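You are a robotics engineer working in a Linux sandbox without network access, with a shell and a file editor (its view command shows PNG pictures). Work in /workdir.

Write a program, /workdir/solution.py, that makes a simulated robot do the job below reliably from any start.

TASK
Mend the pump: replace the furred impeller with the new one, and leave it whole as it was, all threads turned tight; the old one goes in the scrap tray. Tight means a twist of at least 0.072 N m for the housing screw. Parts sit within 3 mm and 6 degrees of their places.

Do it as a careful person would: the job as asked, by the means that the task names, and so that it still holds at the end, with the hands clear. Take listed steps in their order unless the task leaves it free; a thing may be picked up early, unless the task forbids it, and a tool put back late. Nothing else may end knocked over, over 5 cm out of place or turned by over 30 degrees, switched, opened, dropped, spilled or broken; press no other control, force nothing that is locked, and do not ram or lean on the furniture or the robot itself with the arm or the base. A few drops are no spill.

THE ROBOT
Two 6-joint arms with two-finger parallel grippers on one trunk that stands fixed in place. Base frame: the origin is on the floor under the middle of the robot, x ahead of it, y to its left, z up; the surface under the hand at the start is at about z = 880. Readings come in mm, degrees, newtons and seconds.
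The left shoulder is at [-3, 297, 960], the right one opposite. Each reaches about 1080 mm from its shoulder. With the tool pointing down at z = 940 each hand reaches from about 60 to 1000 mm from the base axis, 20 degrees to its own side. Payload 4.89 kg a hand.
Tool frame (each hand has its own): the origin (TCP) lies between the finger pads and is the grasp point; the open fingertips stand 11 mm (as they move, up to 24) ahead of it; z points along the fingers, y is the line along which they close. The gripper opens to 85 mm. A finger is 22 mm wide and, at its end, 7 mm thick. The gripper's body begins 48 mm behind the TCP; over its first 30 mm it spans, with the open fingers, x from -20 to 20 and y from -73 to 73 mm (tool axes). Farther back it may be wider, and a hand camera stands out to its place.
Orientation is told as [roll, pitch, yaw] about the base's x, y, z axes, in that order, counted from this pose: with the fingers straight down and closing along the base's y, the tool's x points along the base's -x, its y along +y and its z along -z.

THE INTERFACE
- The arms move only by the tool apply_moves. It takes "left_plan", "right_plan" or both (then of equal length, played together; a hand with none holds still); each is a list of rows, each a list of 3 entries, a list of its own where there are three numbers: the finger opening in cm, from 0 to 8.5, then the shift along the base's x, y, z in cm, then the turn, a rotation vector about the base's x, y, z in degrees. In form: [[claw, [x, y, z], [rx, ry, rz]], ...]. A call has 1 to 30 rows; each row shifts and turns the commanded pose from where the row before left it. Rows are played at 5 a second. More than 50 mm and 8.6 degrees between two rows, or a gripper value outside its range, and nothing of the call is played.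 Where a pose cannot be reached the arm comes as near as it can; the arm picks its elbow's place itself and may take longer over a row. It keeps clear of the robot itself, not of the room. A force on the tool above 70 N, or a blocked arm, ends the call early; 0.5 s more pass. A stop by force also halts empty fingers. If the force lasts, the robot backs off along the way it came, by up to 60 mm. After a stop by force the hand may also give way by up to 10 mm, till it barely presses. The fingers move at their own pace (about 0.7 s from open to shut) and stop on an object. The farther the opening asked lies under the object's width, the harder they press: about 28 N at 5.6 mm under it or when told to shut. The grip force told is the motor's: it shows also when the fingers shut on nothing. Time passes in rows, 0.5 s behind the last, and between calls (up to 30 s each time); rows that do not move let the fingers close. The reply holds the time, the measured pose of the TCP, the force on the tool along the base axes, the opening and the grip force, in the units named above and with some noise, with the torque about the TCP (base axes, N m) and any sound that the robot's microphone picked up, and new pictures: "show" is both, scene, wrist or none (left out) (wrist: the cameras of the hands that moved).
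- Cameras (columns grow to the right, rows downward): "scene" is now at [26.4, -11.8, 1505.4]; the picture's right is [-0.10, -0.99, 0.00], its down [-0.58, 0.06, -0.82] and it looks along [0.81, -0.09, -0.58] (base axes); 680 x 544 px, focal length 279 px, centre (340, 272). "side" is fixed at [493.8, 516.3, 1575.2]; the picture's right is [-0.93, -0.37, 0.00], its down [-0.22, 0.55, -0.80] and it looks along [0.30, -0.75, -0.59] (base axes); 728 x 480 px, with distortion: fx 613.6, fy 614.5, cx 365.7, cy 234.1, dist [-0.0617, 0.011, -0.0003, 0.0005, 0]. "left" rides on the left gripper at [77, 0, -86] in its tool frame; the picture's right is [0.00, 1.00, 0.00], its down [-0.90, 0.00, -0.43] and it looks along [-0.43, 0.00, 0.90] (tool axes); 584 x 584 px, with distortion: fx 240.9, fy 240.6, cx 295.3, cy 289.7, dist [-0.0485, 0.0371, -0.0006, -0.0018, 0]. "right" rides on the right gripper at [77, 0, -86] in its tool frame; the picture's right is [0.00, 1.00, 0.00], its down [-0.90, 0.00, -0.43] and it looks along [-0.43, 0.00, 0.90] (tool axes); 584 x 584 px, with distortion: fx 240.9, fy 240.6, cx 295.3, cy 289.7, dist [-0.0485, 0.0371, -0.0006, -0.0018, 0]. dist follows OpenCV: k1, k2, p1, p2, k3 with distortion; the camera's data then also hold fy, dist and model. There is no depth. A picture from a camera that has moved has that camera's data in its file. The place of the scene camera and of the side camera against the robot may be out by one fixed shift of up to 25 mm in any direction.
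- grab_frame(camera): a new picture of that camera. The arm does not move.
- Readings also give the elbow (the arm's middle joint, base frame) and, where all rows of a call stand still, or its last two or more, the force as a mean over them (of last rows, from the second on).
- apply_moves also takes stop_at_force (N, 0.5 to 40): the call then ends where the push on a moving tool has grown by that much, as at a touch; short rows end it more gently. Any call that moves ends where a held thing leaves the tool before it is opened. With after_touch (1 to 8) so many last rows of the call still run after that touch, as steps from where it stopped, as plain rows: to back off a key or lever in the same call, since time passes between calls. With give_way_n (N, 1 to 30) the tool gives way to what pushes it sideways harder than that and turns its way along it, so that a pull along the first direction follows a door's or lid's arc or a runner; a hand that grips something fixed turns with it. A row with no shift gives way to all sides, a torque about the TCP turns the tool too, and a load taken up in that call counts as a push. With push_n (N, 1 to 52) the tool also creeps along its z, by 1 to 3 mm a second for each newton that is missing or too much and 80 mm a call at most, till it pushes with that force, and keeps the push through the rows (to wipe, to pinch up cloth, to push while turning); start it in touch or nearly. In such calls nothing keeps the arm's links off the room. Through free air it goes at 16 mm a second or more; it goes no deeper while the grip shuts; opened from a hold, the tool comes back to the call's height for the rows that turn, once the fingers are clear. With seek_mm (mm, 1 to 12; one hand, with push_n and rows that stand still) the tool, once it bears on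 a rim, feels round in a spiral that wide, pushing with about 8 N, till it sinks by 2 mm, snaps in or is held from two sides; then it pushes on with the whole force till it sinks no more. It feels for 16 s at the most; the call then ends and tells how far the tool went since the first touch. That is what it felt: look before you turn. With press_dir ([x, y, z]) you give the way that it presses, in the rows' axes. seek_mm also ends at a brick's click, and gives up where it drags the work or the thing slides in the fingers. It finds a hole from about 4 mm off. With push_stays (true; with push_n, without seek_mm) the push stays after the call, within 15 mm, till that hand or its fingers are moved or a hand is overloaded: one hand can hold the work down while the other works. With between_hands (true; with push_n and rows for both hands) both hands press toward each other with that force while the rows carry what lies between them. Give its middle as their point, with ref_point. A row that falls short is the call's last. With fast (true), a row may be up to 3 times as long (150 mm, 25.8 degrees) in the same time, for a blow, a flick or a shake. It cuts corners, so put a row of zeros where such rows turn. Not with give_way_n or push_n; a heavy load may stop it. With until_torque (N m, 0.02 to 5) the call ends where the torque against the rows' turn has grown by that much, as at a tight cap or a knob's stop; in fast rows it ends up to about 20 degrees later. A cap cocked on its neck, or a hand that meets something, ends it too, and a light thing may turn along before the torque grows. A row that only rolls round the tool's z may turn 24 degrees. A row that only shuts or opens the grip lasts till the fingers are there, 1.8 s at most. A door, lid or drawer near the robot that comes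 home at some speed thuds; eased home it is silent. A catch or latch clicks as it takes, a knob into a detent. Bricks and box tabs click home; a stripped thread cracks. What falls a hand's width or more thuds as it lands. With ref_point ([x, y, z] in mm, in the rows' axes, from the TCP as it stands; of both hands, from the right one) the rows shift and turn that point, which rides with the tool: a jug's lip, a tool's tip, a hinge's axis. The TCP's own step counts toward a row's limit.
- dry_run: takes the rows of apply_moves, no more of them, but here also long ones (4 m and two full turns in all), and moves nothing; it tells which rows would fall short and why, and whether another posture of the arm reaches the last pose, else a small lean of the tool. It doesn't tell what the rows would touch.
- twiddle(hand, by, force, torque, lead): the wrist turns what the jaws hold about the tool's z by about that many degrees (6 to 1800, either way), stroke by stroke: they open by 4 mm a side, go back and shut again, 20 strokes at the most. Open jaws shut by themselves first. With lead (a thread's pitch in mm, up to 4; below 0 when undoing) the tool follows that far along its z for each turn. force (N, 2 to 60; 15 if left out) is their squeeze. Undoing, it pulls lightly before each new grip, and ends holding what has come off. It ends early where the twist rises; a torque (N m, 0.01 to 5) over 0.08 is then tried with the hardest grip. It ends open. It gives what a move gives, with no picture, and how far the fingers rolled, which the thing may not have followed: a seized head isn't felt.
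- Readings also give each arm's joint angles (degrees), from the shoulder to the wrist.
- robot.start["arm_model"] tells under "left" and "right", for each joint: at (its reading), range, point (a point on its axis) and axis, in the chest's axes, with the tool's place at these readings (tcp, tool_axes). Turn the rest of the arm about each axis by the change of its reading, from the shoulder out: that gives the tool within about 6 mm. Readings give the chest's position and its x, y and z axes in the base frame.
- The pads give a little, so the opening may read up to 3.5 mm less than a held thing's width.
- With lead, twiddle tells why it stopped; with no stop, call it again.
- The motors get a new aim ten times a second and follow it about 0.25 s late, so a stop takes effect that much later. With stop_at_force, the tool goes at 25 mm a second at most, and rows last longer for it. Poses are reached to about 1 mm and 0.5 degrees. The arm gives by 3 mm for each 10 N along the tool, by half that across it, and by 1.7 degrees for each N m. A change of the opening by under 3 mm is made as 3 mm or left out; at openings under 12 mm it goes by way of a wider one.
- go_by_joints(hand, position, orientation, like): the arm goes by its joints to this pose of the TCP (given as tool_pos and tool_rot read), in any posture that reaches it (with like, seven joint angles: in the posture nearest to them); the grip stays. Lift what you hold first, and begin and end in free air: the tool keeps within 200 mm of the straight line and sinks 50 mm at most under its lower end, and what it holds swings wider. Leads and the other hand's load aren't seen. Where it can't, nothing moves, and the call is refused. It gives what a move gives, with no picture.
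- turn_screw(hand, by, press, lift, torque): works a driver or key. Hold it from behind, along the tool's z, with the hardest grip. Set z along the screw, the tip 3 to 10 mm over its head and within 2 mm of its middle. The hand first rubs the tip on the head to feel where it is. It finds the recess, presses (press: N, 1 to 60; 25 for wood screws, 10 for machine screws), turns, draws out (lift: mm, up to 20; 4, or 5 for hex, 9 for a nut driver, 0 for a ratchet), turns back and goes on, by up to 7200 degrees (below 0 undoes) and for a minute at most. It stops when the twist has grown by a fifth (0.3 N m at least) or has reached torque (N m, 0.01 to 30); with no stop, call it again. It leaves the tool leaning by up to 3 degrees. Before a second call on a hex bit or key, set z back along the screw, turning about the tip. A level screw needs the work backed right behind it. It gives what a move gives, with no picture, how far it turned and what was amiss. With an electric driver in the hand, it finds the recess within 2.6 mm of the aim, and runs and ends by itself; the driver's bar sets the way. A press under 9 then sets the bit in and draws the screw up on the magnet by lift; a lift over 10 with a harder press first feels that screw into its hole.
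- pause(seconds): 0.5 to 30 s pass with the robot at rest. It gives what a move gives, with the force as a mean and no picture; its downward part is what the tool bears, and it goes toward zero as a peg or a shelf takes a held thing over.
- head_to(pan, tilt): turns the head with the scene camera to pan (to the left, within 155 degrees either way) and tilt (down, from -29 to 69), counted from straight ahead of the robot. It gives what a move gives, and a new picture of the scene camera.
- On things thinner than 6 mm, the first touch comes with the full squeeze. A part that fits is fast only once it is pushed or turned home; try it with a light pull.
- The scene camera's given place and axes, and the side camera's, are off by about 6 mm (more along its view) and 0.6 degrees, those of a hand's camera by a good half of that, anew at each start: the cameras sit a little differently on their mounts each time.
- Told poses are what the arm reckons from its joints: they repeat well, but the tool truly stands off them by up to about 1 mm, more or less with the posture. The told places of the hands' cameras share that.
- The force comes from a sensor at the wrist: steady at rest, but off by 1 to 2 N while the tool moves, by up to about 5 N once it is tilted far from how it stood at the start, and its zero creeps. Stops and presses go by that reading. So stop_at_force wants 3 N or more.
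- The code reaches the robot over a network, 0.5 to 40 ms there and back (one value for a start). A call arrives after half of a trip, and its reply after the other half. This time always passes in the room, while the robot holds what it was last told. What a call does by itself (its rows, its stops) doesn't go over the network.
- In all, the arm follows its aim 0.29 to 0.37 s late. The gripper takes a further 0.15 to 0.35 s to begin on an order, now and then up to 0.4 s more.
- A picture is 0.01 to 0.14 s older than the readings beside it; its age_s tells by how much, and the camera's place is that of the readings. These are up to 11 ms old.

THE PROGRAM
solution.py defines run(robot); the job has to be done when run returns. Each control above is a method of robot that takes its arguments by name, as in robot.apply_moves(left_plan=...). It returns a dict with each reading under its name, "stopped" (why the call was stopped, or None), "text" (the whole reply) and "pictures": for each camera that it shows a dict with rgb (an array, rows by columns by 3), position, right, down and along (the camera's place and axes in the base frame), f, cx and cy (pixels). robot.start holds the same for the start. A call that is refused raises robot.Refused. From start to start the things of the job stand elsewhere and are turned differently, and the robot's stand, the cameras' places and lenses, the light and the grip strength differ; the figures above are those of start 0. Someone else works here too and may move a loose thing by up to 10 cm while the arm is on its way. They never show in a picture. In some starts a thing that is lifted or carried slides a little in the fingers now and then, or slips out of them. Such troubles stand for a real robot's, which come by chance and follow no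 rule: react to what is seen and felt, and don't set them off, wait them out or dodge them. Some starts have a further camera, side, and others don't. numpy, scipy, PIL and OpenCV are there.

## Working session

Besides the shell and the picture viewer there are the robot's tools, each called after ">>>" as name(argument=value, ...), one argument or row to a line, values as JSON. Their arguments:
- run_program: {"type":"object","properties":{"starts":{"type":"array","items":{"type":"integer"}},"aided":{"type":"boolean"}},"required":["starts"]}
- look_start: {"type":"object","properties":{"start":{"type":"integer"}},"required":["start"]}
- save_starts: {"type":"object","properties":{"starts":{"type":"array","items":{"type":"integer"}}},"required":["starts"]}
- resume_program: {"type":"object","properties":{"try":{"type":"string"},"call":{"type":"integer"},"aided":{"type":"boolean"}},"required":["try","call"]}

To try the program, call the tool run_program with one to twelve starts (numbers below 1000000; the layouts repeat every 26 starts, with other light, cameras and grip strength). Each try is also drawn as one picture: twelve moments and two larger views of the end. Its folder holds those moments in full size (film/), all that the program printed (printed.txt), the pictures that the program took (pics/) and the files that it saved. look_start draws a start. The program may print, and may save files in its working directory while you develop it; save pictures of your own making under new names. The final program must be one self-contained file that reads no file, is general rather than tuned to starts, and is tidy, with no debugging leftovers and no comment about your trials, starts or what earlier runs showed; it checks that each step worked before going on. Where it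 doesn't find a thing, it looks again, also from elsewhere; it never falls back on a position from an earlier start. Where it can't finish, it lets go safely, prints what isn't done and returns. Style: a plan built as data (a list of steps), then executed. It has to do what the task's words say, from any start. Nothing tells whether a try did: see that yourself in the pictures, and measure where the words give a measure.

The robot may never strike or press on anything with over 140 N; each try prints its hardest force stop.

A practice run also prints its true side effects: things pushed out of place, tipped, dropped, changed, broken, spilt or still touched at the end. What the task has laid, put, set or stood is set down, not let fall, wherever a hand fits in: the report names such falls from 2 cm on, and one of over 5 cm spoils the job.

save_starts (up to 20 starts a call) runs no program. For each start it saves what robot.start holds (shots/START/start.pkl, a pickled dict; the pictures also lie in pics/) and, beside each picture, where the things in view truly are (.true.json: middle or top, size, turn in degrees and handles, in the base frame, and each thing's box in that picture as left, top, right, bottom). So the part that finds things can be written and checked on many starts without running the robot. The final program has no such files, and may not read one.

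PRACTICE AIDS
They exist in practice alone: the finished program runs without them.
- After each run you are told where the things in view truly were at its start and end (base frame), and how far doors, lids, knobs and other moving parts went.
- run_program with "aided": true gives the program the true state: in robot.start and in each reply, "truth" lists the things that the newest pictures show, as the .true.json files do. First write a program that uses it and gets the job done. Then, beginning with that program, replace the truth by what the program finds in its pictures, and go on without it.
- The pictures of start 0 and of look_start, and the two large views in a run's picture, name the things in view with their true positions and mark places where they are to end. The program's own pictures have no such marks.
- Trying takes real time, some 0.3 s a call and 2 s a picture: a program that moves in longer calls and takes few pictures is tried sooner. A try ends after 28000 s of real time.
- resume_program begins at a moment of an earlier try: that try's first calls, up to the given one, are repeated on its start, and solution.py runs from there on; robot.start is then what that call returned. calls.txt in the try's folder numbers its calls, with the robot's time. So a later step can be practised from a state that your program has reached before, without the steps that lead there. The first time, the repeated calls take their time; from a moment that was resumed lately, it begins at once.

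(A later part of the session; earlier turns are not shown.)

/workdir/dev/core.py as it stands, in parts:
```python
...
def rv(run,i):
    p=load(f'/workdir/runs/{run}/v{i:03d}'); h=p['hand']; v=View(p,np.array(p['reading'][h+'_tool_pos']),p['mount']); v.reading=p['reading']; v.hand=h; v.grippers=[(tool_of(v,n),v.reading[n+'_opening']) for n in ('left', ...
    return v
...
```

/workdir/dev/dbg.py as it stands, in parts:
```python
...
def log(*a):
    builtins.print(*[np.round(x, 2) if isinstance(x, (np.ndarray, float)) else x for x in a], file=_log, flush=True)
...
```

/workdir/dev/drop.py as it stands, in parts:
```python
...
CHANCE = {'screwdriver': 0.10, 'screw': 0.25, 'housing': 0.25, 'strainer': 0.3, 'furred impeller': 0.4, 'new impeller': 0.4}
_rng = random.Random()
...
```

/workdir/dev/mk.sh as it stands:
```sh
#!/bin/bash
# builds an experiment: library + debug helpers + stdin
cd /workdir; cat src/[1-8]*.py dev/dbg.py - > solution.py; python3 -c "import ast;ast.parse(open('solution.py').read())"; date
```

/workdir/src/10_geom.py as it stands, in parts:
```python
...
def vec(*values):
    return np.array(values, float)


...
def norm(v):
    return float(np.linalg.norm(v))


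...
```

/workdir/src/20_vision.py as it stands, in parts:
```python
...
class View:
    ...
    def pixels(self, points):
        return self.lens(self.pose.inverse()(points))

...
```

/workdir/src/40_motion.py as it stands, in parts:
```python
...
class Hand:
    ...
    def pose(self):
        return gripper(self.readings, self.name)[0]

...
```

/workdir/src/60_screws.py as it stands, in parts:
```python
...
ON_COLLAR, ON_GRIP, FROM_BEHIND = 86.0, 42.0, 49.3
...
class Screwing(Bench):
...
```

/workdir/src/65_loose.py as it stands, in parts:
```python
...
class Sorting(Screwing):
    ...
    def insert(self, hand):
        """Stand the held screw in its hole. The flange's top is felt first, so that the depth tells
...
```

```bash
cd /workdir && cat dev/drop.py > /tmp/exp.py && cat >> /tmp/exp.py <<'EOF'
CHANCE.update({'screwdriver': 0.04, 'screw': 0.3, 'housing': 0.12, 'strainer': 0.12, 'furred impeller': 0.15, 'new impeller': 0.15})
_GRIPS, _pick, _gfp = SCREW_GRIPS, Sorting.pick_screw, Screwing.grip_for_pick
_picks = Counter()
def pick_screw(self, hand):
    global SCREW_GRIPS
    _picks[hand.side] += 1
    r = _rng.random()
    SCREW_GRIPS = _GRIPS if _picks[hand.side] > 1 or r > 0.4 else _GRIPS[1:] if r < 0.15 else _GRIPS[2:] if r < 0.3 else _GRIPS[4:]
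    log('FORCED', len(_GRIPS) - len(SCREW_GRIPS))
    return _pick(self, hand)
Sorting.pick_screw = pick_screw
def grip_for_pick(self, nearer):
    _picks['driver'] += 1
    if _picks['driver'] == 1 and _rng.random() < 0.25:
        log('FORCED unusual')
        self.usual_grip = lambda hand: ON_COLLAR if hand is self.main else ON_GRIP
    try: return _gfp(self, nearer)
    finally: self.__dict__.pop('usual_grip', None)
Screwing.grip_for_pick = grip_for_pick
EOF
dev/mk.sh < /tmp/exp.py
```

```text
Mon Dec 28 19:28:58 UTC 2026
```

>>> run_program(
  starts=[376,377,378,379,380,381,382,383,384,385,386,388],
  aided=true,
)

```text
start 376: the program ran to its end; ended at 1312 s after 637 calls; force stops 0; side effects: none; picture: runs/054_start376/film.png
truly, at the start (base frame, mm): new impeller middle [714.0, -249.0, 902.0], turned 111.0 degrees; strainer middle [795.0, -120.0, 981.0], turned -90.0 degrees; pump housing middle [786.0, -120.0, 998.0], turned -90.0 degrees; housing screw middle [795.0, -72.0, 957.0], turned -90.0 degrees; housing screw middle [795.0, -168.0, 957.0], turned -90.0 degrees; drainpump scrap top [805.0, 70.0, 894.0], turned -90.0 degrees; scrap tray middle [805.0, 70.0, 904.0], turned -90.0 degrees
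truly, at the end (base frame, mm): new impeller middle [796.0, -120.0, 969.0], turned 178.0 degrees; strainer middle [795.0, -121.0, 981.0], turned -90.0 degrees; pump housing middle [786.0, -120.0, 998.0], turned -90.0 degrees; housing screw middle [795.0, -72.0, 957.0], turned 170.0 degrees; furred impeller middle [805.0, 70.0, 907.0], turned -60.0 degrees; drainpump scrap top [805.0, 70.0, 894.0], turned -90.0 degrees; cross screwdriver middle [856.0, -295.0, 905.0], turned -90.0 degrees; pump motor middle [795.0, -120.0, 934.0], turned -90.0 degrees; drain pump job board middle [805.0, -120.0, 893.0], turned -90.0 degrees; washed stamp middle [950.0, -460.0, 915.0], turned -90.0 degrees; scrap tray middle [805.0, 70.0, 904.0], turned -90.0 degrees
truly, parts that move: ticket printer power switch turns from 0 (shut) to 24 (open) degrees: -0 at the start, -0 to -0 on the way, -0 at the end; ticket printer lid turns from 0 (shut) to 95 (open) degrees: -0 at the start, -0 to -0 on the way, -0 at the end; tickets drawer slides from 0 (shut) to 390 (open) mm: 0 at the start, 0 to 0 on the way, 0 at the end; ticket printer print key slides from 0 (shut) to 3 (open) mm: -0 at the start, -0 to -0 on the way, -0 at the end
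[ WARN:0@999.691] global loadsave.cpp:1063 imwrite_ Unsupported depth image for selected encoder is fallbacked to CV_8U.
Trying to take out the left screw: the screw has slipped out of the left hand.
Trying to fit the new impeller: the new impeller has slipped out of the right hand.
Trying to put in the left screw: the screw must be laid down and gripped anew.
Done: the pump has its new impeller and both screws are tight.

start 377: the program ran to its end; ended at 397 s after 170 calls; force stops 0; side effects: none; picture: runs/054_start377/film.png
truly, at the start (base frame, mm): new impeller middle [755.0, -184.0, 903.0], turned 51.0 degrees; strainer middle [795.0, -20.0, 981.0], turned -90.0 degrees; pump housing middle [786.0, -20.0, 998.0], turned -90.0 degrees; housing screw middle [795.0, 28.0, 957.0], turned -90.0 degrees; housing screw middle [795.0, -68.0, 957.0], turned -90.0 degrees; drainpump scrap top [805.0, 170.0, 894.0], turned -90.0 degrees
truly, at the end (base frame, mm): new impeller middle [755.0, -184.0, 903.0], turned 51.0 degrees; strainer middle [795.0, -20.0, 981.0], turned -90.0 degrees; pump housing middle [786.0, -20.0, 998.0], turned -90.0 degrees; housing screw middle [795.0, 28.0, 962.0], turned 172.0 degrees; housing screw middle [795.0, -68.0, 962.0], turned 166.0 degrees; drainpump scrap top [799.0, 191.0, 894.0], turned -85.0 degrees; scrap tray middle [799.0, 191.0, 904.0], turned -85.0 degrees; cross screwdriver middle [759.0, 109.0, 898.0], turned 175.0 degrees; washed stamp middle [950.0, -360.0, 915.0], turned -90.0 degrees
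truly, parts that move: ticket printer power switch turns from 0 (shut) to 24 (open) degrees: -0 at the start, -0 to -0 on the way, -0 at the end; ticket printer print key slides from 0 (shut) to 3 (open) mm: -0 at the start, -0 to -0 on the way, -0 at the end; ticket printer lid turns from 0 (shut) to 95 (open) degrees: -0 at the start, -0 to -0 on the way, -0 at the end; tickets drawer slides from 0 (shut) to 390 (open) mm: 0 at the start, 0 to 0 on the way, 0 at the end
Trying to take out the left screw: the screwdriver has slipped out of the left hand.
Trying to take out the left screw: no hand can get at the screwdriver.
Trying to take out the left screw: no hand can get at the screwdriver.
Trying to take out the left screw: no hand can get at the screwdriver.
Trying to take out the left screw: no hand can get at the screwdriver.
Not done: take out the left screw; take out the right screw; take off the housing; take off the strainer; put the furred impeller in the scrap tray; fit the new impeller; fit the strainer; fit the housing; put in the left screw; put in the right screw; tighten the left screw; tighten the right screw; put the screwdriver back; clear the hands.

start 378: the program ran to its end; ended at 1205 s after 546 calls; force stops 0; side effects: none; picture: runs/054_start378/film.png
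truly, at the start (base frame, mm): new impeller middle [746.0, -79.0, 903.0], turned -141.0 degrees; pump housing middle [786.0, 30.0, 998.0], turned -90.0 degrees; housing screw middle [795.0, 78.0, 957.0], turned -90.0 degrees; drainpump scrap top [805.0, 220.0, 894.0], turned -90.0 degrees; scrap tray middle [805.0, 220.0, 904.0], turned -90.0 degrees
truly, at the end (base frame, mm): new impeller middle [795.0, 29.0, 969.0], turned -90.0 degrees; pump housing middle [786.0, 30.0, 998.0], turned -90.0 degrees; housing screw middle [762.0, 122.0, 898.0], turned 127.0 degrees; housing screw middle [796.0, 78.0, 962.0], turned 123.0 degrees; furred impeller middle [805.0, 219.0, 907.0], turned -61.0 degrees; drainpump scrap top [805.0, 220.0, 894.0], turned -90.0 degrees; scrap tray middle [805.0, 220.0, 904.0], turned -90.0 degrees; cross screwdriver middle [853.0, -146.0, 905.0], turned -90.0 degrees; washed stamp middle [950.0, -310.0, 915.0], turned -90.0 degrees
truly, parts that move: ticket printer power switch turns from 0 (shut) to 24 (open) degrees: -0 at the start, -0 to -0 on the way, -0 at the end; ticket printer print key slides from 0 (shut) to 3 (open) mm: -0 at the start, -0 to -0 on the way, -0 at the end; ticket printer lid turns from 0 (shut) to 95 (open) degrees: -0 at the start, -0 to -0 on the way, -0 at the end; tickets drawer slides from 0 (shut) to 390 (open) mm: 0 at the start, 0 to 0 on the way, 0 at the end
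[ WARN:0@902.371] global loadsave.cpp:1063 imwrite_ Unsupported depth image for selected encoder is fallbacked to CV_8U.
Trying to take out the right screw: the screw has slipped out of the right hand.
Trying to take off the housing: the housing has slipped out of the left hand.
Trying to take off the housing: the housing does not stand on the table.
Trying to fit the new impeller: the new impeller has slipped out of the left hand.
Trying to put in the left screw: the screw has slipped out of the left hand.
Trying to put in the left screw: the screw is not to be found.
Trying to put in the left screw: the screw must be laid down and gripped anew.
Trying to put in the right screw: the screw is not to be found.
Trying to put in the right screw: the screw is not to be found.
Trying to put in the right screw: the screw is not to be found.
Trying to put in the right screw: the screw is not to be found.
Trying to put in the right screw: the screw is not to be found.
Not done: put in the right screw; tighten the left screw; tighten the right screw; put the screwdriver back; clear the hands.

start 379: the program ran to its end; ended at 1293 s after 547 calls; force stops 0; side effects: none; picture: runs/054_start379/film.png
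truly, at the start (base frame, mm): new impeller middle [775.0, -150.0, 903.0], turned -90.0 degrees; strainer middle [795.0, -20.0, 981.0], turned -90.0 degrees; pump housing middle [786.0, -20.0, 998.0], turned -90.0 degrees; housing screw middle [795.0, 28.0, 957.0], turned -90.0 degrees; housing screw middle [795.0, -68.0, 957.0], turned -90.0 degrees; drainpump scrap top [805.0, 170.0, 894.0], turned -90.0 degrees
truly, at the end (base frame, mm): new impeller middle [795.0, -20.0, 969.0], turned -90.0 degrees; strainer middle [795.0, -20.0, 981.0], turned -90.0 degrees; pump housing middle [787.0, -20.0, 998.0], turned -90.0 degrees; housing screw middle [707.0, 109.0, 883.0], turned -126.0 degrees; housing screw middle [796.0, 28.0, 962.0], turned -24.0 degrees; furred impeller middle [806.0, 169.0, 907.0], turned -60.0 degrees; drainpump scrap top [805.0, 170.0, 894.0], turned -90.0 degrees; scrap tray middle [805.0, 170.0, 904.0], turned -90.0 degrees; cross screwdriver middle [856.0, -195.0, 905.0], turned -90.0 degrees; washed stamp middle [950.0, -360.0, 915.0], turned -90.0 degrees
truly, parts that move: ticket printer power switch turns from 0 (shut) to 24 (open) degrees: -0 at the start, -0 to -0 on the way, -0 at the end; ticket printer print key slides from 0 (shut) to 3 (open) mm: -0 at the start, -0 to -0 on the way, -0 at the end; ticket printer lid turns from 0 (shut) to 95 (open) degrees: -0 at the start, -0 to -0 on the way, -0 at the end; tickets drawer slides from 0 (shut) to 390 (open) mm: 0 at the start, 0 to 0 on the way, 0 at the end
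[ WARN:0@1013.384] global loadsave.cpp:1063 imwrite_ Unsupported depth image for selected encoder is fallbacked to CV_8U.
Trying to take off the strainer: the strainer has slipped out of the right hand.
Trying to take off the strainer: the strainer does not stand on the table.
Trying to fit the new impeller: the new impeller has slipped out of the right hand.
Trying to put in the left screw: the screw has slipped out of the left hand.
Trying to put in the right screw: the screw is not to be found.
Trying to put in the right screw: the screw is not to be found.
Trying to put in the right screw: the screw is not to be found.
Trying to put in the right screw: the screw is not to be found.
Trying to put in the right screw: the screw is not to be found.
Not done: put in the right screw; tighten the left screw; tighten the right screw; put the screwdriver back; clear the hands.

start 380: the program ran to its end; ended at 1231 s after 572 calls; force stops 0; side effects: none; picture: runs/054_start380/film.png
truly, at the start (base frame, mm): new impeller middle [712.0, -97.0, 901.0], turned 9.0 degrees; pump housing middle [786.0, 30.0, 998.0], turned -90.0 degrees; housing screw middle [795.0, -18.0, 957.0], turned -90.0 degrees; drainpump scrap top [793.0, 168.0, 894.0], turned -96.0 degrees; cross screwdriver middle [855.0, -145.0, 905.0], turned -90.0 degrees; pump motor middle [795.0, 30.0, 934.0], turned -90.0 degrees; scrap tray middle [793.0, 168.0, 904.0], turned -96.0 degrees
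truly, at the end (base frame, mm): new impeller middle [794.0, 30.0, 969.0], turned 30.0 degrees; pump housing middle [785.0, 30.0, 998.0], turned -90.0 degrees; housing screw middle [794.0, -18.0, 957.0], turned 118.0 degrees; furred impeller middle [792.0, 168.0, 907.0], turned -66.0 degrees; drainpump scrap top [793.0, 168.0, 894.0], turned -96.0 degrees; scrap tray middle [793.0, 168.0, 904.0], turned -96.0 degrees; cross screwdriver middle [857.0, -146.0, 905.0], turned -91.0 degrees; washed stamp middle [950.0, -310.0, 915.0], turned -90.0 degrees
truly, parts that move: ticket printer power switch turns from 0 (shut) to 24 (open) degrees: -0 at the start, -0 to -0 on the way, -0 at the end; ticket printer print key slides from 0 (shut) to 3 (open) mm: -0 at the start, -0 to -0 on the way, -0 at the end; ticket printer lid turns from 0 (shut) to 95 (open) degrees: -0 at the start, -0 to -0 on the way, -0 at the end; tickets drawer slides from 0 (shut) to 390 (open) mm: 0 at the start, 0 to 0 on the way, 0 at the end
[ WARN:0@935.114] global loadsave.cpp:1063 imwrite_ Unsupported depth image for selected encoder is fallbacked to CV_8U.
Trying to take out the right screw: the screw has slipped out of the right hand.
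Trying to put in the left screw: the screw must be laid down and gripped anew.
Done: the pump has its new impeller and both screws are tight.

start 381: the program ran to its end; ended at 1472 s after 778 calls; force stops 0; side effects: none; picture: runs/054_start381/film.png
truly, at the start (base frame, mm): new impeller middle [737.0, -286.0, 903.0], turned -107.0 degrees; pump housing middle [786.0, -120.0, 998.0], turned -90.0 degrees; housing screw middle [795.0, -72.0, 957.0], turned -90.0 degrees; drainpump scrap top [805.0, 70.0, 894.0], turned -90.0 degrees
truly, at the end (base frame, mm): new impeller middle [795.0, -120.0, 969.0], turned -88.0 degrees; pump housing middle [786.0, -120.0, 998.0], turned -90.0 degrees; housing screw middle [796.0, -72.0, 957.0], turned 125.0 degrees; furred impeller middle [804.0, 71.0, 907.0], turned -60.0 degrees; drainpump scrap top [805.0, 70.0, 894.0], turned -90.0 degrees; cross screwdriver middle [856.0, -294.0, 905.0], turned -91.0 degrees; pump motor middle [795.0, -120.0, 934.0], turned -90.0 degrees; drain pump job board middle [805.0, -120.0, 893.0], turned -90.0 degrees; washed stamp middle [950.0, -460.0, 915.0], turned -90.0 degrees; scrap tray middle [805.0, 70.0, 904.0], turned -90.0 degrees
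truly, parts that move: ticket printer power switch turns from 0 (shut) to 24 (open) degrees: -0 at the start, -0 to -0 on the way, -0 at the end; ticket printer print key slides from 0 (shut) to 3 (open) mm: -0 at the start, -0 to -0 on the way, -0 at the end; ticket printer lid turns from 0 (shut) to 95 (open) degrees: -0 at the start, -0 to -0 on the way, -0 at the end; tickets drawer slides from 0 (shut) to 390 (open) mm: 0 at the start, 0 to 0 on the way, 0 at the end
[ WARN:0@1070.336] global loadsave.cpp:1063 imwrite_ Unsupported depth image for selected encoder is fallbacked to CV_8U.
Trying to fit the housing: the housing does not go down on its seat.
Done: the pump has its new impeller and both screws are tight.

start 382: the program ran to its end; ended at 1151 s after 519 calls; force stops 0; side effects: none; picture: runs/054_start382/film.png
truly, at the start (base frame, mm): new impeller middle [751.0, -79.0, 903.0], turned -169.0 degrees; pump housing middle [786.0, 30.0, 998.0], turned -90.0 degrees; housing screw middle [795.0, 78.0, 957.0], turned -90.0 degrees; housing screw middle [795.0, -18.0, 957.0], turned -90.0 degrees; drainpump scrap top [805.0, 220.0, 894.0], turned -90.0 degrees; scrap tray middle [805.0, 220.0, 904.0], turned -90.0 degrees; pump motor middle [795.0, 30.0, 934.0], turned -90.0 degrees; drain pump job board middle [805.0, 30.0, 893.0], turned -90.0 degrees
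truly, at the end (base frame, mm): new impeller middle [796.0, 30.0, 969.0], turned -150.0 degrees; pump housing middle [787.0, 30.0, 998.0], turned -90.0 degrees; housing screw middle [727.0, 144.0, 893.0], turned 163.0 degrees; housing screw middle [796.0, 78.0, 962.0], turned -83.0 degrees; furred impeller middle [804.0, 220.0, 907.0], turned -62.0 degrees; drainpump scrap top [805.0, 220.0, 894.0], turned -90.0 degrees; scrap tray middle [805.0, 220.0, 904.0], turned -90.0 degrees; cross screwdriver middle [858.0, -145.0, 905.0], turned -91.0 degrees; washed stamp middle [950.0, -310.0, 915.0], turned -90.0 degrees
truly, parts that move: ticket printer power switch turns from 0 (shut) to 24 (open) degrees: -0 at the start, -0 to -0 on the way, -0 at the end; ticket printer print key slides from 0 (shut) to 3 (open) mm: -0 at the start, -0 to -0 on the way, -0 at the end; ticket printer lid turns from 0 (shut) to 95 (open) degrees: -0 at the start, -0 to -0 on the way, -0 at the end; tickets drawer slides from 0 (shut) to 390 (open) mm: 0 at the start, 0 to 0 on the way, 0 at the end
[ WARN:0@958.543] global loadsave.cpp:1063 imwrite_ Unsupported depth image for selected encoder is fallbacked to CV_8U.
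Trying to take off the housing: the housing has slipped out of the left hand.
Trying to take off the housing: the housing does not stand on the table.
Trying to put in the left screw: the screw has slipped out of the left hand.
Trying to put in the right screw: the screw is not to be found.
Trying to put in the right screw: the screw is not to be found.
Trying to put in the right screw: the screw is not to be found.
Trying to put in the right screw: the screw is not to be found.
Trying to put in the right screw: the screw is not to be found.
Not done: put in the right screw; tighten the left screw; tighten the right screw; put the screwdriver back; clear the hands.

start 383: the program ran to its end; ended at 1034 s after 465 calls; force stops 0; side effects: none; picture: runs/054_start383/film.png
truly, at the start (base frame, mm): new impeller middle [775.0, -150.0, 903.0], turned -90.0 degrees; strainer middle [795.0, -20.0, 981.0], turned -90.0 degrees; pump housing middle [786.0, -20.0, 998.0], turned -90.0 degrees; housing screw middle [795.0, 28.0, 957.0], turned -90.0 degrees; housing screw middle [795.0, -68.0, 957.0], turned -90.0 degrees; drainpump scrap top [805.0, 170.0, 894.0], turned -90.0 degrees; pump motor middle [795.0, -20.0, 934.0], turned -90.0 degrees; cross screwdriver middle [855.0, -195.0, 905.0], turned -90.0 degrees; drain pump job board middle [805.0, -20.0, 893.0], turned -90.0 degrees
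truly, at the end (base frame, mm): new impeller middle [795.0, -20.0, 969.0], turned -90.0 degrees; strainer middle [795.0, -20.0, 981.0], turned -90.0 degrees; pump housing middle [786.0, -20.0, 998.0], turned -90.0 degrees; housing screw middle [763.0, 60.0, 893.0], turned 175.0 degrees; housing screw middle [744.0, -128.0, 898.0], turned 169.0 degrees; furred impeller middle [806.0, 168.0, 907.0], turned -58.0 degrees; drainpump scrap top [805.0, 170.0, 894.0], turned -90.0 degrees; scrap tray middle [805.0, 170.0, 904.0], turned -90.0 degrees; cross screwdriver middle [855.0, -194.0, 905.0], turned -91.0 degrees; washed stamp middle [950.0, -360.0, 915.0], turned -90.0 degrees
truly, parts that move: ticket printer power switch turns from 0 (shut) to 24 (open) degrees: -0 at the start, -0 to -0 on the way, -0 at the end; ticket printer lid turns from 0 (shut) to 95 (open) degrees: -0 at the start, -0 to -0 on the way, -0 at the end; tickets drawer slides from 0 (shut) to 390 (open) mm: 0 at the start, 0 to 0 on the way, 0 at the end; ticket printer print key slides from 0 (shut) to 3 (open) mm: -0 at the start, -0 to -0 on the way, -0 at the end
[ WARN:0@1020.919] global loadsave.cpp:1063 imwrite_ Unsupported depth image for selected encoder is fallbacked to CV_8U.
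Trying to take out the left screw: the screw has slipped out of the left hand.
Trying to take out the right screw: the screw has slipped out of the right hand.
Trying to take off the housing: the housing has slipped out of the right hand.
Trying to take off the housing: the housing does not stand on the table.
Trying to put in the left screw: the screw is not to be found.
Trying to put in the left screw: the screw is not to be found.
Trying to put in the left screw: the screw is not to be found.
Trying to put in the left screw: the screw is not to be found.
Trying to put in the left screw: the screw is not to be found.
Not done: put in the left screw; put in the right screw; tighten the left screw; tighten the right screw; put the screwdriver back; clear the hands.

start 384: the program ran to its end; ended at 1171 s after 524 calls; force stops 0; side effects: none; picture: runs/054_start384/film.png
truly, at the start (base frame, mm): new impeller middle [710.0, -173.0, 901.0], turned -37.0 degrees; strainer middle [795.0, -20.0, 981.0], turned -90.0 degrees; pump housing middle [786.0, -20.0, 998.0], turned -90.0 degrees; housing screw middle [795.0, 28.0, 957.0], turned -90.0 degrees; furred impeller middle [795.0, -20.0, 969.0], turned -90.0 degrees; drainpump scrap top [805.0, 170.0, 894.0], turned -90.0 degrees; scrap tray middle [805.0, 170.0, 904.0], turned -90.0 degrees
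truly, at the end (base frame, mm): new impeller middle [795.0, -20.0, 969.0], turned -30.0 degrees; strainer middle [795.0, -20.0, 981.0], turned -89.0 degrees; pump housing middle [786.0, -21.0, 998.0], turned -90.0 degrees; housing screw middle [795.0, 28.0, 962.0], turned -13.0 degrees; housing screw middle [751.0, -134.0, 893.0], turned -151.0 degrees; furred impeller middle [803.0, 168.0, 907.0], turned -54.0 degrees; drainpump scrap top [805.0, 170.0, 894.0], turned -90.0 degrees; scrap tray middle [805.0, 170.0, 904.0], turned -90.0 degrees; cross screwdriver middle [856.0, -195.0, 905.0], turned -91.0 degrees; washed stamp middle [950.0, -360.0, 915.0], turned -90.0 degrees
truly, parts that move: ticket printer power switch turns from 0 (shut) to 24 (open) degrees: -0 at the start, -0 to -0 on the way, -0 at the end; ticket printer print key slides from 0 (shut) to 3 (open) mm: -0 at the start, -0 to -0 on the way, -0 at the end; tickets drawer slides from 0 (shut) to 390 (open) mm: 0 at the start, 0 to 0 on the way, 0 at the end; ticket printer lid turns from 0 (shut) to 95 (open) degrees: -0 at the start, -0 to -0 on the way, -0 at the end
[ WARN:0@1008.805] global loadsave.cpp:1063 imwrite_ Unsupported depth image for selected encoder is fallbacked to CV_8U.
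Trying to take out the right screw: the screw has slipped out of the right hand.
Trying to take off the strainer: the strainer has slipped out of the right hand.
Trying to take off the strainer: the strainer does not stand on the table.
Trying to fit the new impeller: the new impeller does not sit right.
Trying to put in the left screw: the screw must be laid down and gripped anew.
Trying to put in the right screw: the screw is not to be found.
Trying to put in the right screw: the screw is not to be found.
Trying to put in the right screw: the screw is not to be found.
Trying to put in the right screw: the right hand has not got hold.
Trying to put in the right screw: the right hand has not got hold.
Not done: put in the right screw; tighten the left screw; tighten the right screw; put the screwdriver back; clear the hands.

start 385: the program ran to its end; ended at 1509 s after 732 calls; force stops 0; side effects: none; picture: runs/054_start385/film.png
truly, at the start (base frame, mm): new impeller middle [775.0, -150.0, 903.0], turned -90.0 degrees; strainer middle [795.0, -20.0, 981.0], turned -90.0 degrees; pump housing middle [786.0, -20.0, 998.0], turned -90.0 degrees; housing screw middle [795.0, 28.0, 957.0], turned -90.0 degrees; housing screw middle [795.0, -68.0, 957.0], turned -90.0 degrees; drainpump scrap top [787.0, 125.0, 894.0], turned 161.0 degrees
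truly, at the end (base frame, mm): new impeller middle [795.0, -20.0, 969.0], turned -91.0 degrees; strainer middle [794.0, -20.0, 981.0], turned -87.0 degrees; pump housing middle [785.0, -20.0, 998.0], turned -90.0 degrees; housing screw middle [795.0, 28.0, 957.0], turned -171.0 degrees; housing screw middle [794.0, -68.0, 957.0], turned 137.0 degrees; furred impeller middle [785.0, 124.0, 907.0], turned -106.0 degrees; drainpump scrap top [787.0, 125.0, 894.0], turned 161.0 degrees; scrap tray middle [787.0, 125.0, 904.0], turned 161.0 degrees; cross screwdriver middle [854.0, -195.0, 905.0], turned -91.0 degrees; washed stamp middle [950.0, -360.0, 915.0], turned -90.0 degrees
truly, parts that move: ticket printer power switch turns from 0 (shut) to 24 (open) degrees: -0 at the start, -0 to -0 on the way, -0 at the end; ticket printer print key slides from 0 (shut) to 3 (open) mm: -0 at the start, -0 to -0 on the way, -0 at the end; ticket printer lid turns from 0 (shut) to 95 (open) degrees: -0 at the start, -0 to -0 on the way, -0 at the end; tickets drawer slides from 0 (shut) to 390 (open) mm: 0 at the start, 0 to 0 on the way, 0 at the end
Trying to undo the left screw: the screwdriver has slipped out of the right hand.
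[ WARN:0@1171.661] global loadsave.cpp:1063 imwrite_ Unsupported depth image for selected encoder is fallbacked to CV_8U.
Trying to take out the left screw: the screw has slipped out of the left hand.
Trying to take off the housing: the housing has slipped out of the right hand.
Trying to take off the housing: the housing does not stand on the table.
Trying to put the furred impeller in the scrap tray: the furred impeller has slipped out of the right hand.
Trying to put in the right screw: the screw must be laid down and gripped anew.
Done: the pump has its new impeller and both screws are tight.

start 386: the program ran to its end; ended at 1241 s after 612 calls; force stops 0; side effects: none; picture: runs/054_start386/film.png
truly, at the start (base frame, mm): new impeller middle [725.0, -50.0, 903.0], turned -90.0 degrees; pump housing middle [736.0, 80.0, 998.0], turned -90.0 degrees; housing screw middle [745.0, 128.0, 957.0], turned -90.0 degrees; housing screw middle [745.0, 32.0, 957.0], turned -90.0 degrees; drainpump scrap top [755.0, 270.0, 894.0], turned -90.0 degrees; scrap tray middle [755.0, 270.0, 904.0], turned -90.0 degrees; pump motor middle [745.0, 80.0, 934.0], turned -90.0 degrees; drain pump job board middle [755.0, 80.0, 893.0], turned -90.0 degrees
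truly, at the end (base frame, mm): new impeller middle [745.0, 80.0, 969.0], turned -90.0 degrees; pump housing middle [736.0, 81.0, 998.0], turned -90.0 degrees; housing screw middle [745.0, 33.0, 957.0], turned 60.0 degrees; furred impeller middle [754.0, 269.0, 907.0], turned -62.0 degrees; drainpump scrap top [755.0, 270.0, 894.0], turned -90.0 degrees; scrap tray middle [755.0, 270.0, 904.0], turned -90.0 degrees; pump motor middle [745.0, 81.0, 934.0], turned -90.0 degrees; washed stamp middle [900.0, -260.0, 915.0], turned -90.0 degrees; drain pump job board middle [755.0, 80.0, 893.0], turned -90.0 degrees; cross screwdriver middle [807.0, -95.0, 905.0], turned -91.0 degrees
truly, parts that move: ticket printer power switch turns from 0 (shut) to 24 (open) degrees: -0 at the start, -0 to -0 on the way, -0 at the end; ticket printer print key slides from 0 (shut) to 3 (open) mm: -0 at the start, -0 to -0 on the way, -0 at the end; ticket printer lid turns from 0 (shut) to 95 (open) degrees: -0 at the start, -0 to -0 on the way, -0 at the end; tickets drawer slides from 0 (shut) to 390 (open) mm: 0 at the start, 0 to 0 on the way, 0 at the end
[ WARN:0@973.601] global loadsave.cpp:1063 imwrite_ Unsupported depth image for selected encoder is fallbacked to CV_8U.
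Trying to fit the strainer: the strainer has slipped out of the left hand.
Trying to put in the right screw: the screw must be laid down and gripped anew.
Done: the pump has its new impeller and both screws are tight.

start 388: the program ran to its end; ended at 1253 s after 502 calls; force stops 0; side effects: none; picture: runs/054_start388/film.png
truly, at the start (base frame, mm): new impeller middle [772.0, -243.0, 903.0], turned 126.0 degrees; pump housing middle [836.0, -120.0, 998.0], turned -90.0 degrees; housing screw middle [845.0, -168.0, 957.0], turned -90.0 degrees; drainpump scrap top [855.0, 70.0, 894.0], turned -90.0 degrees
truly, at the end (base frame, mm): new impeller middle [844.0, -121.0, 969.0], turned 150.0 degrees; pump housing middle [835.0, -121.0, 998.0], turned -90.0 degrees; housing screw middle [804.0, -7.0, 893.0], turned -178.0 degrees; housing screw middle [716.0, -275.0, 883.0], turned -179.0 degrees; furred impeller middle [856.0, 70.0, 907.0], turned -57.0 degrees; drainpump scrap top [854.0, 70.0, 894.0], turned -90.0 degrees; cross screwdriver middle [905.0, -295.0, 905.0], turned -91.0 degrees; pump motor middle [844.0, -120.0, 934.0], turned -90.0 degrees; drain pump job board middle [855.0, -120.0, 893.0], turned -90.0 degrees
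truly, parts that move: ticket printer power switch turns from 0 (shut) to 24 (open) degrees: -0 at the start, -0 to -0 on the way, -0 at the end; ticket printer print key slides from 0 (shut) to 3 (open) mm: -0 at the start, -0 to -0 on the way, -0 at the end; ticket printer lid turns from 0 (shut) to 95 (open) degrees: -0 at the start, -0 to -0 on the way, -0 at the end; tickets drawer slides from 0 (shut) to 390 (open) mm: 0 at the start, 0 to 0 on the way, 0 at the end
[ WARN:0@1033.607] global loadsave.cpp:1063 imwrite_ Unsupported depth image for selected encoder is fallbacked to CV_8U.
Trying to take out the left screw: the screw has slipped out of the left hand.
Trying to put the furred impeller in the scrap tray: the furred impeller has slipped out of the right hand.
Trying to put in the left screw: the screw is not to be found.
Trying to put in the left screw: the screw is not to be found.
Trying to put in the left screw: the screw is not to be found.
Trying to put in the left screw: the screw is not to be found.
Trying to put in the left screw: the screw is not to be found.
Not done: put in the left screw; put in the right screw; tighten the left screw; tighten the right screw; put the screwdriver back; clear the hands.
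```

```bash
cd /workdir && python3 dev/t82.py 054 | cut -c1-230
```

```text
== 054_start376 [796.0, -120.0, 934.0]
   screw 403.6 take out the left sc from (-115 149 889) -> ['(-114 154 884) yaw 170.0 tilt 91', '(0 -48 962) yaw 161.0 tilt 0']
   new impeller 602.3 fit the new impeller from (0 -1 985) -> ['(0 0 969) yaw 155.0 tilt 0']
         the screw must be laid down and gripped anew t 817.7
== 054_start377 [795.0, -20.0, 934.0]
   screwdriver 374.3 take out the left sc from (66 129 1090) -> ['(-36 129 898) yaw 175.0 tilt 173']
         no hand can get at the screwdriver t 388.3
         no hand can get at the screwdriver t 391.3
         no hand can get at the screwdriver t 392.6
         no hand can get at the screwdriver t 394.0
== 054_start378 [795.0, 29.0, 934.0]
   screw 378.0 take out the right s REAL -> ['(-111 156 883) yaw 160.0 tilt 78', '(-110 -121 883) yaw 176.0 tilt 78']
   housing 436.5 take off the housing from (0 0 1017) -> ['(-8 1 998) yaw -90.0 tilt 0']
         the housing does not stand on the table t 457.5
   new impeller 598.4 fit the new impeller from (0 1 990) -> ['(0 0 969) yaw -86.0 tilt 0']
   screw 788.5 put in the left scre from (-34 91 982) -> ['(-33 93 898) yaw 127.0 tilt 0', '(-110 -121 883) yaw 176.0 tilt 78']
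         the screw is not to be found t 846.4
         the screw must be laid down and gripped anew t 881.5
         the screw is not to be found t 1003.4
         the screw is not to be found t 1054.0
         the screw is not to be found t 1099.7
         the screw is not to be found t 1151.7
         the screw is not to be found t 1196.4
== 054_start379 [795.0, -20.0, 934.0]
   strainer 520.3 take off the straine from (1 -0 1002) -> ['(0 0 981) yaw -92.0 tilt 0']
         the strainer does not stand on the table t 541.1
   new impeller 648.6 fit the new impeller from (-20 -130 945) -> ['(-20 -130 903) yaw -95.0 tilt 0']
   screw 836.5 put in the left scre from (-76 124 980) -> ['(-88 129 883) yaw -126.0 tilt 78', '(-112 -157 883) yaw -174.0 tilt 78']
         the screw is not to be found t 1009.9
         the screw is not to be found t 1094.6
         the screw is not to be found t 1151.0
         the screw is not to be found t 1225.2
         the screw is not to be found t 1284.3
== 054_start380 [795.0, 30.0, 934.0]
   screw 423.8 take out the right s from (-127 -150 889) -> ['(-112 156 883) yaw 164.0 tilt 78', '(-123 -158 884) yaw -179.0 tilt 85']
         the screw must be laid down and gripped anew t 744.6
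== 054_start381 [795.0, -120.0, 934.0]
         the housing does not go down on its seat t 924.2
== 054_start382 [795.0, 30.0, 934.0]
   housing 446.7 take off the housing from (1 0 1012) -> ['(-18 0 1003) yaw -87.0 tilt 8']
         the housing does not stand on the table t 468.8
   screw 766.8 put in the left scre from (-74 122 980) -> ['(-68 114 893) yaw 163.0 tilt 78', '(-111 -160 883) yaw 153.0 tilt 78']
         the screw is not to be found t 921.0
         the screw is not to be found t 976.0
         the screw is not to be found t 1031.2
         the screw is not to be found t 1086.4
         the screw is not to be found t 1142.5
== 054_start383 [795.0, -20.0, 934.0]
   screw 415.2 take out the left sc from (-33 88 983) -> ['(-32 80 893) yaw 175.0 tilt 78', '(1 -48 962) yaw 165.0 tilt 0']
   screw 467.0 take out the right s from (-51 -105 983) -> ['(-32 80 893) yaw 175.0 tilt 78', '(-51 -108 898) yaw 169.0 tilt 0']
   housing 523.5 take off the housing from (-0 0 1014) -> ['(-18 0 1003) yaw -84.0 tilt 8']
         the housing does not stand on the table t 539.2
         the screw is not to be found t 846.6
         the screw is not to be found t 888.6
         the screw is not to be found t 930.4
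         the screw is not to be found t 981.1
         the screw is not to be found t 1025.2
== 054_start384 [796.0, -20.0, 934.0]
   screw 457.8 take out the right s from (-43 -102 982) -> ['(-114 156 884) yaw 169.0 tilt 77', '(-45 -114 893) yaw -151.0 tilt 78']
   strainer 557.6 take off the straine from (-0 0 990) -> ['(0 0 981) yaw -94.0 tilt 0']
         the strainer does not stand on the table t 572.0
         the new impeller does not sit right t 703.0
         the screw must be laid down and gripped anew t 886.2
         the screw is not to be found t 1011.3
         the screw is not to be found t 1061.7
         the screw is not to be found t 1111.9
         the right hand has not got hold t 1142.4
         the right hand has not got hold t 1162.2
== 054_start385 [795.0, -20.0, 934.0]
   screwdriver 113.0 undo the left screw  from (46 -78 1090) -> ['(50 -168 906) yaw -91.0 tilt 11']
   screw 483.6 take out the left sc REAL -> ['(-109 175 883) yaw -2.0 tilt 78', '(0 -47 962) yaw 166.0 tilt 0']
   housing 564.2 take off the housing from (0 -0 1040) -> ['(-17 2 1003) yaw -81.0 tilt 8']
         the housing does not stand on the table t 599.8
   furred impeller 702.0 put the furred impel from (-11 143 983) -> ['(-11 140 907) yaw -93.0 tilt 0']
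         the screw must be laid down and gripped anew t 1009.3
== 054_start386 [745.0, 80.0, 934.0]
   strainer 608.3 fit the strainer t 5 from (-129 218 1012) -> ['(-130 218 905) yaw -92.0 tilt 0']
         the screw must be laid down and gripped anew t 799.9
== 054_start388 [846.0, -120.0, 934.0]
   screw 419.1 take out the left sc from (-44 102 981) -> ['(-45 103 898) yaw 152.0 tilt 0', '(0 -49 962) yaw 158.0 tilt 0']
   furred impeller 574.9 put the furred impel from (-1 0 1001) -> ['(0 0 969) yaw -97.0 tilt 0']
         the screw is not to be found t 951.4
         the screw is not to be found t 1022.4
         the screw is not to be found t 1089.0
         the screw is not to be found t 1165.6
         the screw is not to be found t 1244.1
```

```bash
cd /workdir && python3 dev/t82.py 053 | grep -B0 "REAL" | cut -c1-200; python3 dev/t82.py 052 | grep "REAL" | cut -c1-200; for s in 054_start378 054_start385 052_start340; do echo "== $s"; grep -n -B9 -m1 "TROUBLE the screw has slipped" runs/$s/log.txt | cut -c1-210; done
```

```text
   screwdriver 81.1 undo the left screw  REAL -> ['(61 -170 906) yaw -90.0 tilt 7']
--
   housing 606.6 take off the housing REAL -> ['(-137 77 922) yaw -90.0 tilt 0']
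   housing 656.9 fit the housing t 64 REAL -> ['(-146 -29 922) yaw -87.0 tilt 0']
   screw 825.5 put in the right scr REAL -> ['(1 48 962) yaw 163.0 tilt 0', '(-99 -181 883) yaw -174.0 tilt 78']
   new impeller 601.3 fit the new impeller REAL -> ['(-25 -124 911) yaw -100.0 tilt 20']
== 054_start378
186-  pic 36 right
187-      hole [795.4  -18.39 954.9 ] level fit [0.26 0.9  0.  ]
188-      pump [0.26 0.5  0.22] 0.7
189-    T housing screw [684.0, 185.0, 883.0] 160.0 78 [876.0, 891.0]
190-    T housing screw [795.0, -19.0, 962.0] 124.0 0 [954.0, 970.0]
191-      mid [796.38 -33.63 982.37]
192-grip t 371.1 right [798.9, -36.0, 978.2] [-0.9, 77.7, -80.9] F [-0.5, -2.2, 0.3] T [0.12, 0.06, -0.22] op 8.7 34.5 J 58.6 54.3 
193-drawn t 373.1 right [798.9, -36.1, 998.1] [-0.9, 77.7, -80.9] F [0.1, -1.9, 0.1] T [0.13, 0.06, -0.15] op 8.7 34.8 J 57.5 54.2 
194-   STOP right 378.0 stopped in row 16 (right hand): the held thing left the tool; the commanded pose is now the measured one
195:TROUBLE the screw has slipped out of the right hand t 378.0
== 054_start385
244-  pic 43 left
245-      hole [794.56  28.7  954.72] level fit [ 0.28 -1.26  0.  ]
246-      pump [ 0.37 -0.48  0.66] 0.84
247-    T housing screw [795.0, 29.0, 962.0] 164.0 0 [954.0, 970.0]
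248-    T housing screw [795.0, -67.0, 962.0] 166.0 0 [954.0, 970.0]
249-      mid [794.6   44.27 982.13]
250-grip t 476.7 left [797.5, 46.9, 977.1] [0.0, 77.9, 79.9] F [-3.3, 1.7, -1.1] T [-0.19, -0.15, 0.48] op 8.6 37.7 J 58.3 50.8 
251-drawn t 478.8 left [797.5, 47.0, 997.1] [0.0, 77.8, 79.8] F [-3.8, 2.0, -2.1] T [-0.31, -0.14, 0.53] op 8.6 37.6 J 57.2 50.8 
252-   STOP left 483.6 stopped in row 15 (left hand): the held thing left the tool; the commanded pose is now the measured one
253:TROUBLE the screw has slipped out of the left hand t 483.6
== 052_start340
411-  pic 75 right
412-      speck 0 [ 664.7  -222.02  894.42] 98.95 0.66
413-      speck -10.0 [ 664.18 -221.8   884.5 ] 101.7 0.62
414-      room True
415-    T housing screw [796.0, -22.0, 962.0] 163.0 0 [954.0, 970.0]
416-    T housing screw [665.0, -227.0, 883.0] 178.0 78 [876.0, 891.0]
417-      mid [ 665.37 -227.55  883.25]
418-grip t 821.5 right [662.9, -215.8, 904.4] [0.3, 0.3, -78.1] F [0.1, -0.4, -0.9] T [0.05, 0.04, 0.02] op 9.0 20.8 J 94.9 84.5 
419-   STOP right 825.5 stopped in row 9 (right hand): the held thing left the tool; the commanded pose is now the measured one
420:TROUBLE the screw has slipped out of the right hand t 825.5
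```

```bash
cd /workdir && awk '/STEP put in the right screw/{c++} c==1' runs/054_start378/log.txt | cut -c1-150 | grep -v "T [a-gi-z]" | head -70
```

```text
STEP put in the right screw t 961.3
FORCED 0
  pic 104 right
  pic 105 right
      speck 0 [819.56  -6.54 893.85] 58.08 0.49
      speck -10.0 [823.19  -4.23 883.81] 65.34 0.5
  pic 106 right
      speck 0 [820.81  16.36 893.65] -27.47 0.31
  pic 107 right
      speck 0 [598.35 104.19 893.68] 60.18 0.42
      speck -10.0 [598.23 108.68 883.77] 58.26 0.49
  pic 108 right
      speck -10.0 [767.88 126.65 883.77] -161.03 0.83
  pic 109 right
      speck 0 [758.97 120.8  894.  ] -145.13 0.56
      speck 0 [787.59  39.4  893.93] -118.61 0.53
      speck 0 [882.44  60.6  893.65] -116.63 0.35
      speck 0 [927.25  40.13 893.65] -178.23 0.6
      speck -10.0 [764.42 121.46 884.13] -125.05 0.6
      speck -10.0 [801.16  43.7  883.81] 13.93 0.56
      speck -10.0 [890.18  61.35 883.69] -114.15 0.24
  pic 110 right
      speck 0 [859.22  97.15 893.6 ] -172.16 0.29
  pic 111 right
  pic 112 right
  pic 113 right
      hole [795.4  -18.92 954.9 ] level fit [0.22 1.69 0.  ]
      pump [0.22 1.15 0.33] 0.68
    T housing screw [762.0, 122.0, 898.0] 127.0 0 [890.0, 906.0]
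    T housing screw [796.0, 78.0, 962.0] 123.0 0 [954.0, 970.0]
      mid [795.34 -34.18 982.83]
grip t 1003.4 right [798.5, -35.5, 977.2] [-0.1, 77.9, -80.2] F [0.7, -2.1, 0.8] T [0.02, 0.08, -0.07] op 0.0 28.5 J 58.9 54.0 
TROUBLE the screw is not to be found t 1003.4
    T housing screw [762.0, 122.0, 898.0] 127.0 0 [890.0, 906.0]
    T housing screw [796.0, 78.0, 962.0] 123.0 0 [954.0, 970.0]
```

```bash
cd /workdir && for s in 379 382; do echo "== $s"; awk '/TROUBLE the screw has slipped/{c=1} c&&/^STEP put in the left/{d=1} d' runs/054_start$s/log.txt | grep -v "^    T " | cut -c1-120 | head -26; done; for s in 383; do echo "== $s"; awk '/^STEP put in the left/{d=1} d' runs/054_start$s/log.txt | grep -v "^    T " | cut -c1-120 | head -24; done;  echo == 384;  awk '/^STEP put in the right/{d=1} d' runs/054_start384/log.txt | grep -v "^    T " | cut -c1-120 | head -24; cat dev/t76.py dev/core.py
```

```text
== 379
STEP put in the left screw t 841.1
FORCED 0
  pic 83 left
  pic 84 left
      speck 0 [699.7  112.59 895.48] 149.44 0.82
      speck -10.0 [701.27 111.77 885.45] 150.41 0.75
  pic 85 left
  pic 86 left
      speck 0 [702.83 111.95 895.46] 148.8 0.75
      speck -10.0 [701.96 111.72 885.34] 145.87 0.85
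  pic 87 left
  pic 88 left
      speck 0 [697.49 111.04 895.5 ] 148.46 0.75
      speck -10.0 [701.03 112.26 885.47] 148.97 0.65
  pic 89 left
  pic 90 left
      speck 0 [536.39  51.43 895.42] 154.0 0.0
      speck 0 [ 678.83 -163.85  895.49] 97.01 0.76
      speck 0 [792.37 -37.06 895.44] 66.08 0.58
      speck -10.0 [ 681.49 -169.2   885.4 ] 97.17 0.78
  pic 91 left
      speck 0 [ 682.44 -171.37  895.45] 95.45 0.6
      speck -10.0 [ 682.75 -170.55  885.36] 96.9 0.56
      mid [ 683.45 -176.38  884.11]
      room 0 [-5.5  0.  20. ] True
grip t 895.9 left [682.2, -165.1, 905.3] [-0.3, -0.1, -82.9] F [0.5, -0.5, 0.6] T [0.07, 0.06, -0.01] op 8.8 26.0 J 40.3
== 382
STEP put in the left screw t 771.3
FORCED 0
  pic 78 left
  pic 79 left
  pic 80 left
  pic 81 left
      speck -10.0 [799.96  75.2  884.81] 75.47 0.4
  pic 82 left
      speck 0 [ 680.46 -129.54  894.58] -75.42 0.62
      speck -10.0 [ 683.91 -136.57  884.79] -73.25 0.62
  pic 83 left
  pic 84 left
      speck 0 [875.1  -15.06 894.81] -168.25 0.51
      speck 0 [910.31 -28.13 894.99] -116.1 0.37
      speck -10.0 [882.83 -17.48 884.87] -168.44 0.56
      speck -10.0 [919.72 -29.48 884.9 ] -108.09 0.36
  pic 85 left
  pic 86 left
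  pic 87 left
      speck 0 [ 658.95 -320.37  895.05] 143.21 0.38
      speck 0 [ 680.   -124.5   894.74] 101.67 0.67
      speck -10.0 [ 682.51 -125.31  884.68] 99.43 0.75
  pic 88 left
      speck 0 [ 682.81 -125.23  894.77] 100.49 0.6
      speck -10.0 [ 682.96 -124.92  884.84] 101.54 0.65
      mid [ 684.13 -130.67  883.59]
== 383
STEP put in the left screw t 806.8
FORCED 1
  pic 82 left
  pic 83 left
  pic 84 left
  pic 85 left
  pic 86 left
      speck 0 [786.58 -38.46 893.87] -62.49 0.49
      speck 0 [792.03 -35.27 893.72] 51.95 0.53
  pic 87 left
      speck 0 [876.6  -69.55 893.75] -101.62 0.25
      speck -10.0 [884.83 -71.42 883.77] -94.75 0.29
  pic 88 left
      speck 0 [854.49 -93.09 893.63] 113.68 0.58
  pic 89 left
  pic 90 left
  pic 91 left
      hole [794.82  28.24 954.85] level fit [-0.16 -1.28  0.  ]
      pump [-0.23 -0.59  0.43] 0.65
      mid [795.23  43.13 982.79]
grip t 846.6 left [796.9, 45.3, 977.2] [0.3, 77.6, 80.4] F [-0.4, 0.2, -4.3] T [-0.56, 0.13, -0.08] op 0.0 30.9 J 59.2 5
TROUBLE the screw is not to be found t 846.6
STEP put in the left screw t 850.9
FORCED 0
== 384
STEP put in the right screw t 969.4
FORCED 0
  pic 92 right
  pic 93 right
  pic 94 right
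      speck -10.0 [869.03 -27.09 884.32] -124.19 0.49
  pic 95 right
  pic 96 right
  pic 97 right
      speck 0 [911.9   41.99 894.25] 110.87 0.27
      speck -10.0 [920.69  42.45 884.15] 110.9 0.29
  pic 98 right
  pic 99 right
  pic 100 right
  pic 101 right
      hole [795.36 -68.49 955.35] level fit [-0.15  0.29  0.  ]
      pump [-0.13  0.48 -0.18] 0.8
      mid [794.94 -83.38 983.93]
grip t 1011.3 right [798.8, -86.7, 977.7] [1.2, 77.9, -78.8] F [5.6, -0.2, 2.9] T [-0.37, 0.12, 0.81] op 0.0 31.4 J 57.0
TROUBLE the screw is not to be found t 1011.3
STEP put in the right screw t 1021.6
FORCED 0
  pic 102 right
  pic 103 right
import sys; sys.path.insert(0,'/workdir/dev')
from core import *
# usage: RUN x y z half i j k : zoom round a base point
run=sys.argv[1]; p=vec(*map(float,sys.argv[2:5])); half=float(sys.argv[5])
ims=[]
for i in sys.argv[6:]:
    v=rv(run,int(i)); c=v.pixels(p); d=norm(v.pose.p-p); h=int(half*241/d*1.15)
    M=np.array([[240/h,0,240-c[0]*240/h],[0,240/h,240-c[1]*240/h]])
    im=cv2.warpAffine(v.rgb,M,(480,480),flags=cv2.INTER_CUBIC); cv2.putText(im,i,(5,20),0,.7,(255,0,0),2); ims.append(im)
while len(ims)%4: ims.append(ims[0]*0)
cv2.imwrite('/tmp/a.png',np.vstack([np.hstack(ims[k:k+4]) for k in range(0,len(ims),4)])[...,::-1])
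import glob, pickle, os
from PIL import Image, ImageDraw
for _f in sorted(glob.glob('/workdir/src/*.py')): exec(compile(open(_f).read(), _f, 'exec'))
from cam import zoom, mont
def load(p): return pickle.load(open(p if p.endswith('.pkl') else p+'.pkl','rb'))
def overlay(view, items, k=3, box=None, reach=1.5):
    """items: (shape, pose)"""
    allp=[]; data=[]
    for shape,pose in items:
        seen=view.pose.inverse()@pose; s=view.past_grippers(shape,pose)(seen.inverse().p)
        px,n=in_picture(view,seen,s); g,_,f=find_edges(view,seen,s,reach); data.append((px,g,f)); allp.append(px[view.inside(px)])
    if box is None:
        a=np.vstack(allp); lo=np.maximum(a.min(0)-12,0).astype(int); hi=np.minimum(a.max(0)+12,view.rgb.shape[1::-1]).astype(int); box=(*lo,*hi)
    if k>20: k=max(1,int(k/max(box[2]-box[0],box[3]-box[1])))
    im=np.array(zoom(view.rgb,box,k,0))
    for px,g,f in data:
        for a,b,c in zip(px,g,f):
            q=np.int32((a-box[:2]+.5)*k*16)
            cv2.circle(im,tuple(q),20,(0,255,0) if c and norm(a-b)<.8 else (255,0,255),-1,cv2.LINE_AA,4)
    return im
def hv(path,h,mount=np.zeros(6)):
    p=load(path); return View(p,np.array(p['reading'][h+'_tool_pos']),mount)
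def sv(s,h,mount=np.zeros(6)):
    d=load(f'/workdir/shots/{s}/start'); return View(d['pictures'][h],np.array(d[h+'_tool_pos']) if h in('left','right') else None,mount)
def rv(run,i):
    p=load(f'/workdir/runs/{run}/v{i:03d}'); h=p['hand']; v=View(p,np.array(p['reading'][h+'_tool_pos']),p['mount']); v.reading=p['reading']; v.hand=h; v.grippers=[(tool_of(v,n),v.reading[n+'_opening']) for n in ('left','right')]
    return v
def tool_of(v,h):
    r=v.reading; return Pose(r[h+'_tool_pos'],Rotation.from_euler('xyz',r[h+'_tool_rot'],degrees=True).as_matrix()@DOWN)
np.set_printoptions(suppress=True,linewidth=200)
def log(*a): print(*[np.round(x, 2) if isinstance(x, (np.ndarray, float)) else x for x in a])
```

```bash
cd /workdir && cat > dev/t90.py <<'EOF'
import sys; sys.path.insert(0,'/workdir/dev')
from core import *
cases=[('054_start379',(707,109,883),(83,84,85,86)),('054_start382',(727,144,893),(78,79,80,81)),('054_start383',(763,60,893),(82,83,84,85)),('054_start384',(751,-134,893),(92,93,94,95))]
rows=[]
for run,p,pics in cases:
    p=vec(*p); ims=[]
    for i in pics:
        v=rv(run,i); c=v.pixels(p); d=norm(v.pose.p-p); h=int(50*241/d*1.15); S=150
        M=np.array([[S/h,0,S-c[0]*S/h],[0,S/h,S-c[1]*S/h]])
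        im=cv2.warpAffine(v.rgb,M,(2*S,2*S),flags=cv2.INTER_CUBIC); cv2.putText(im,f'{run[-3:]} {i} d{d:.0f}',(5,20),0,.6,(255,0,0),2); ims.append(im)
    rows.append(np.hstack(ims))
cv2.imwrite('/tmp/a.png',np.vstack(rows)[...,::-1])
EOF
python3 dev/t90.py
```

```text
(no output)
```

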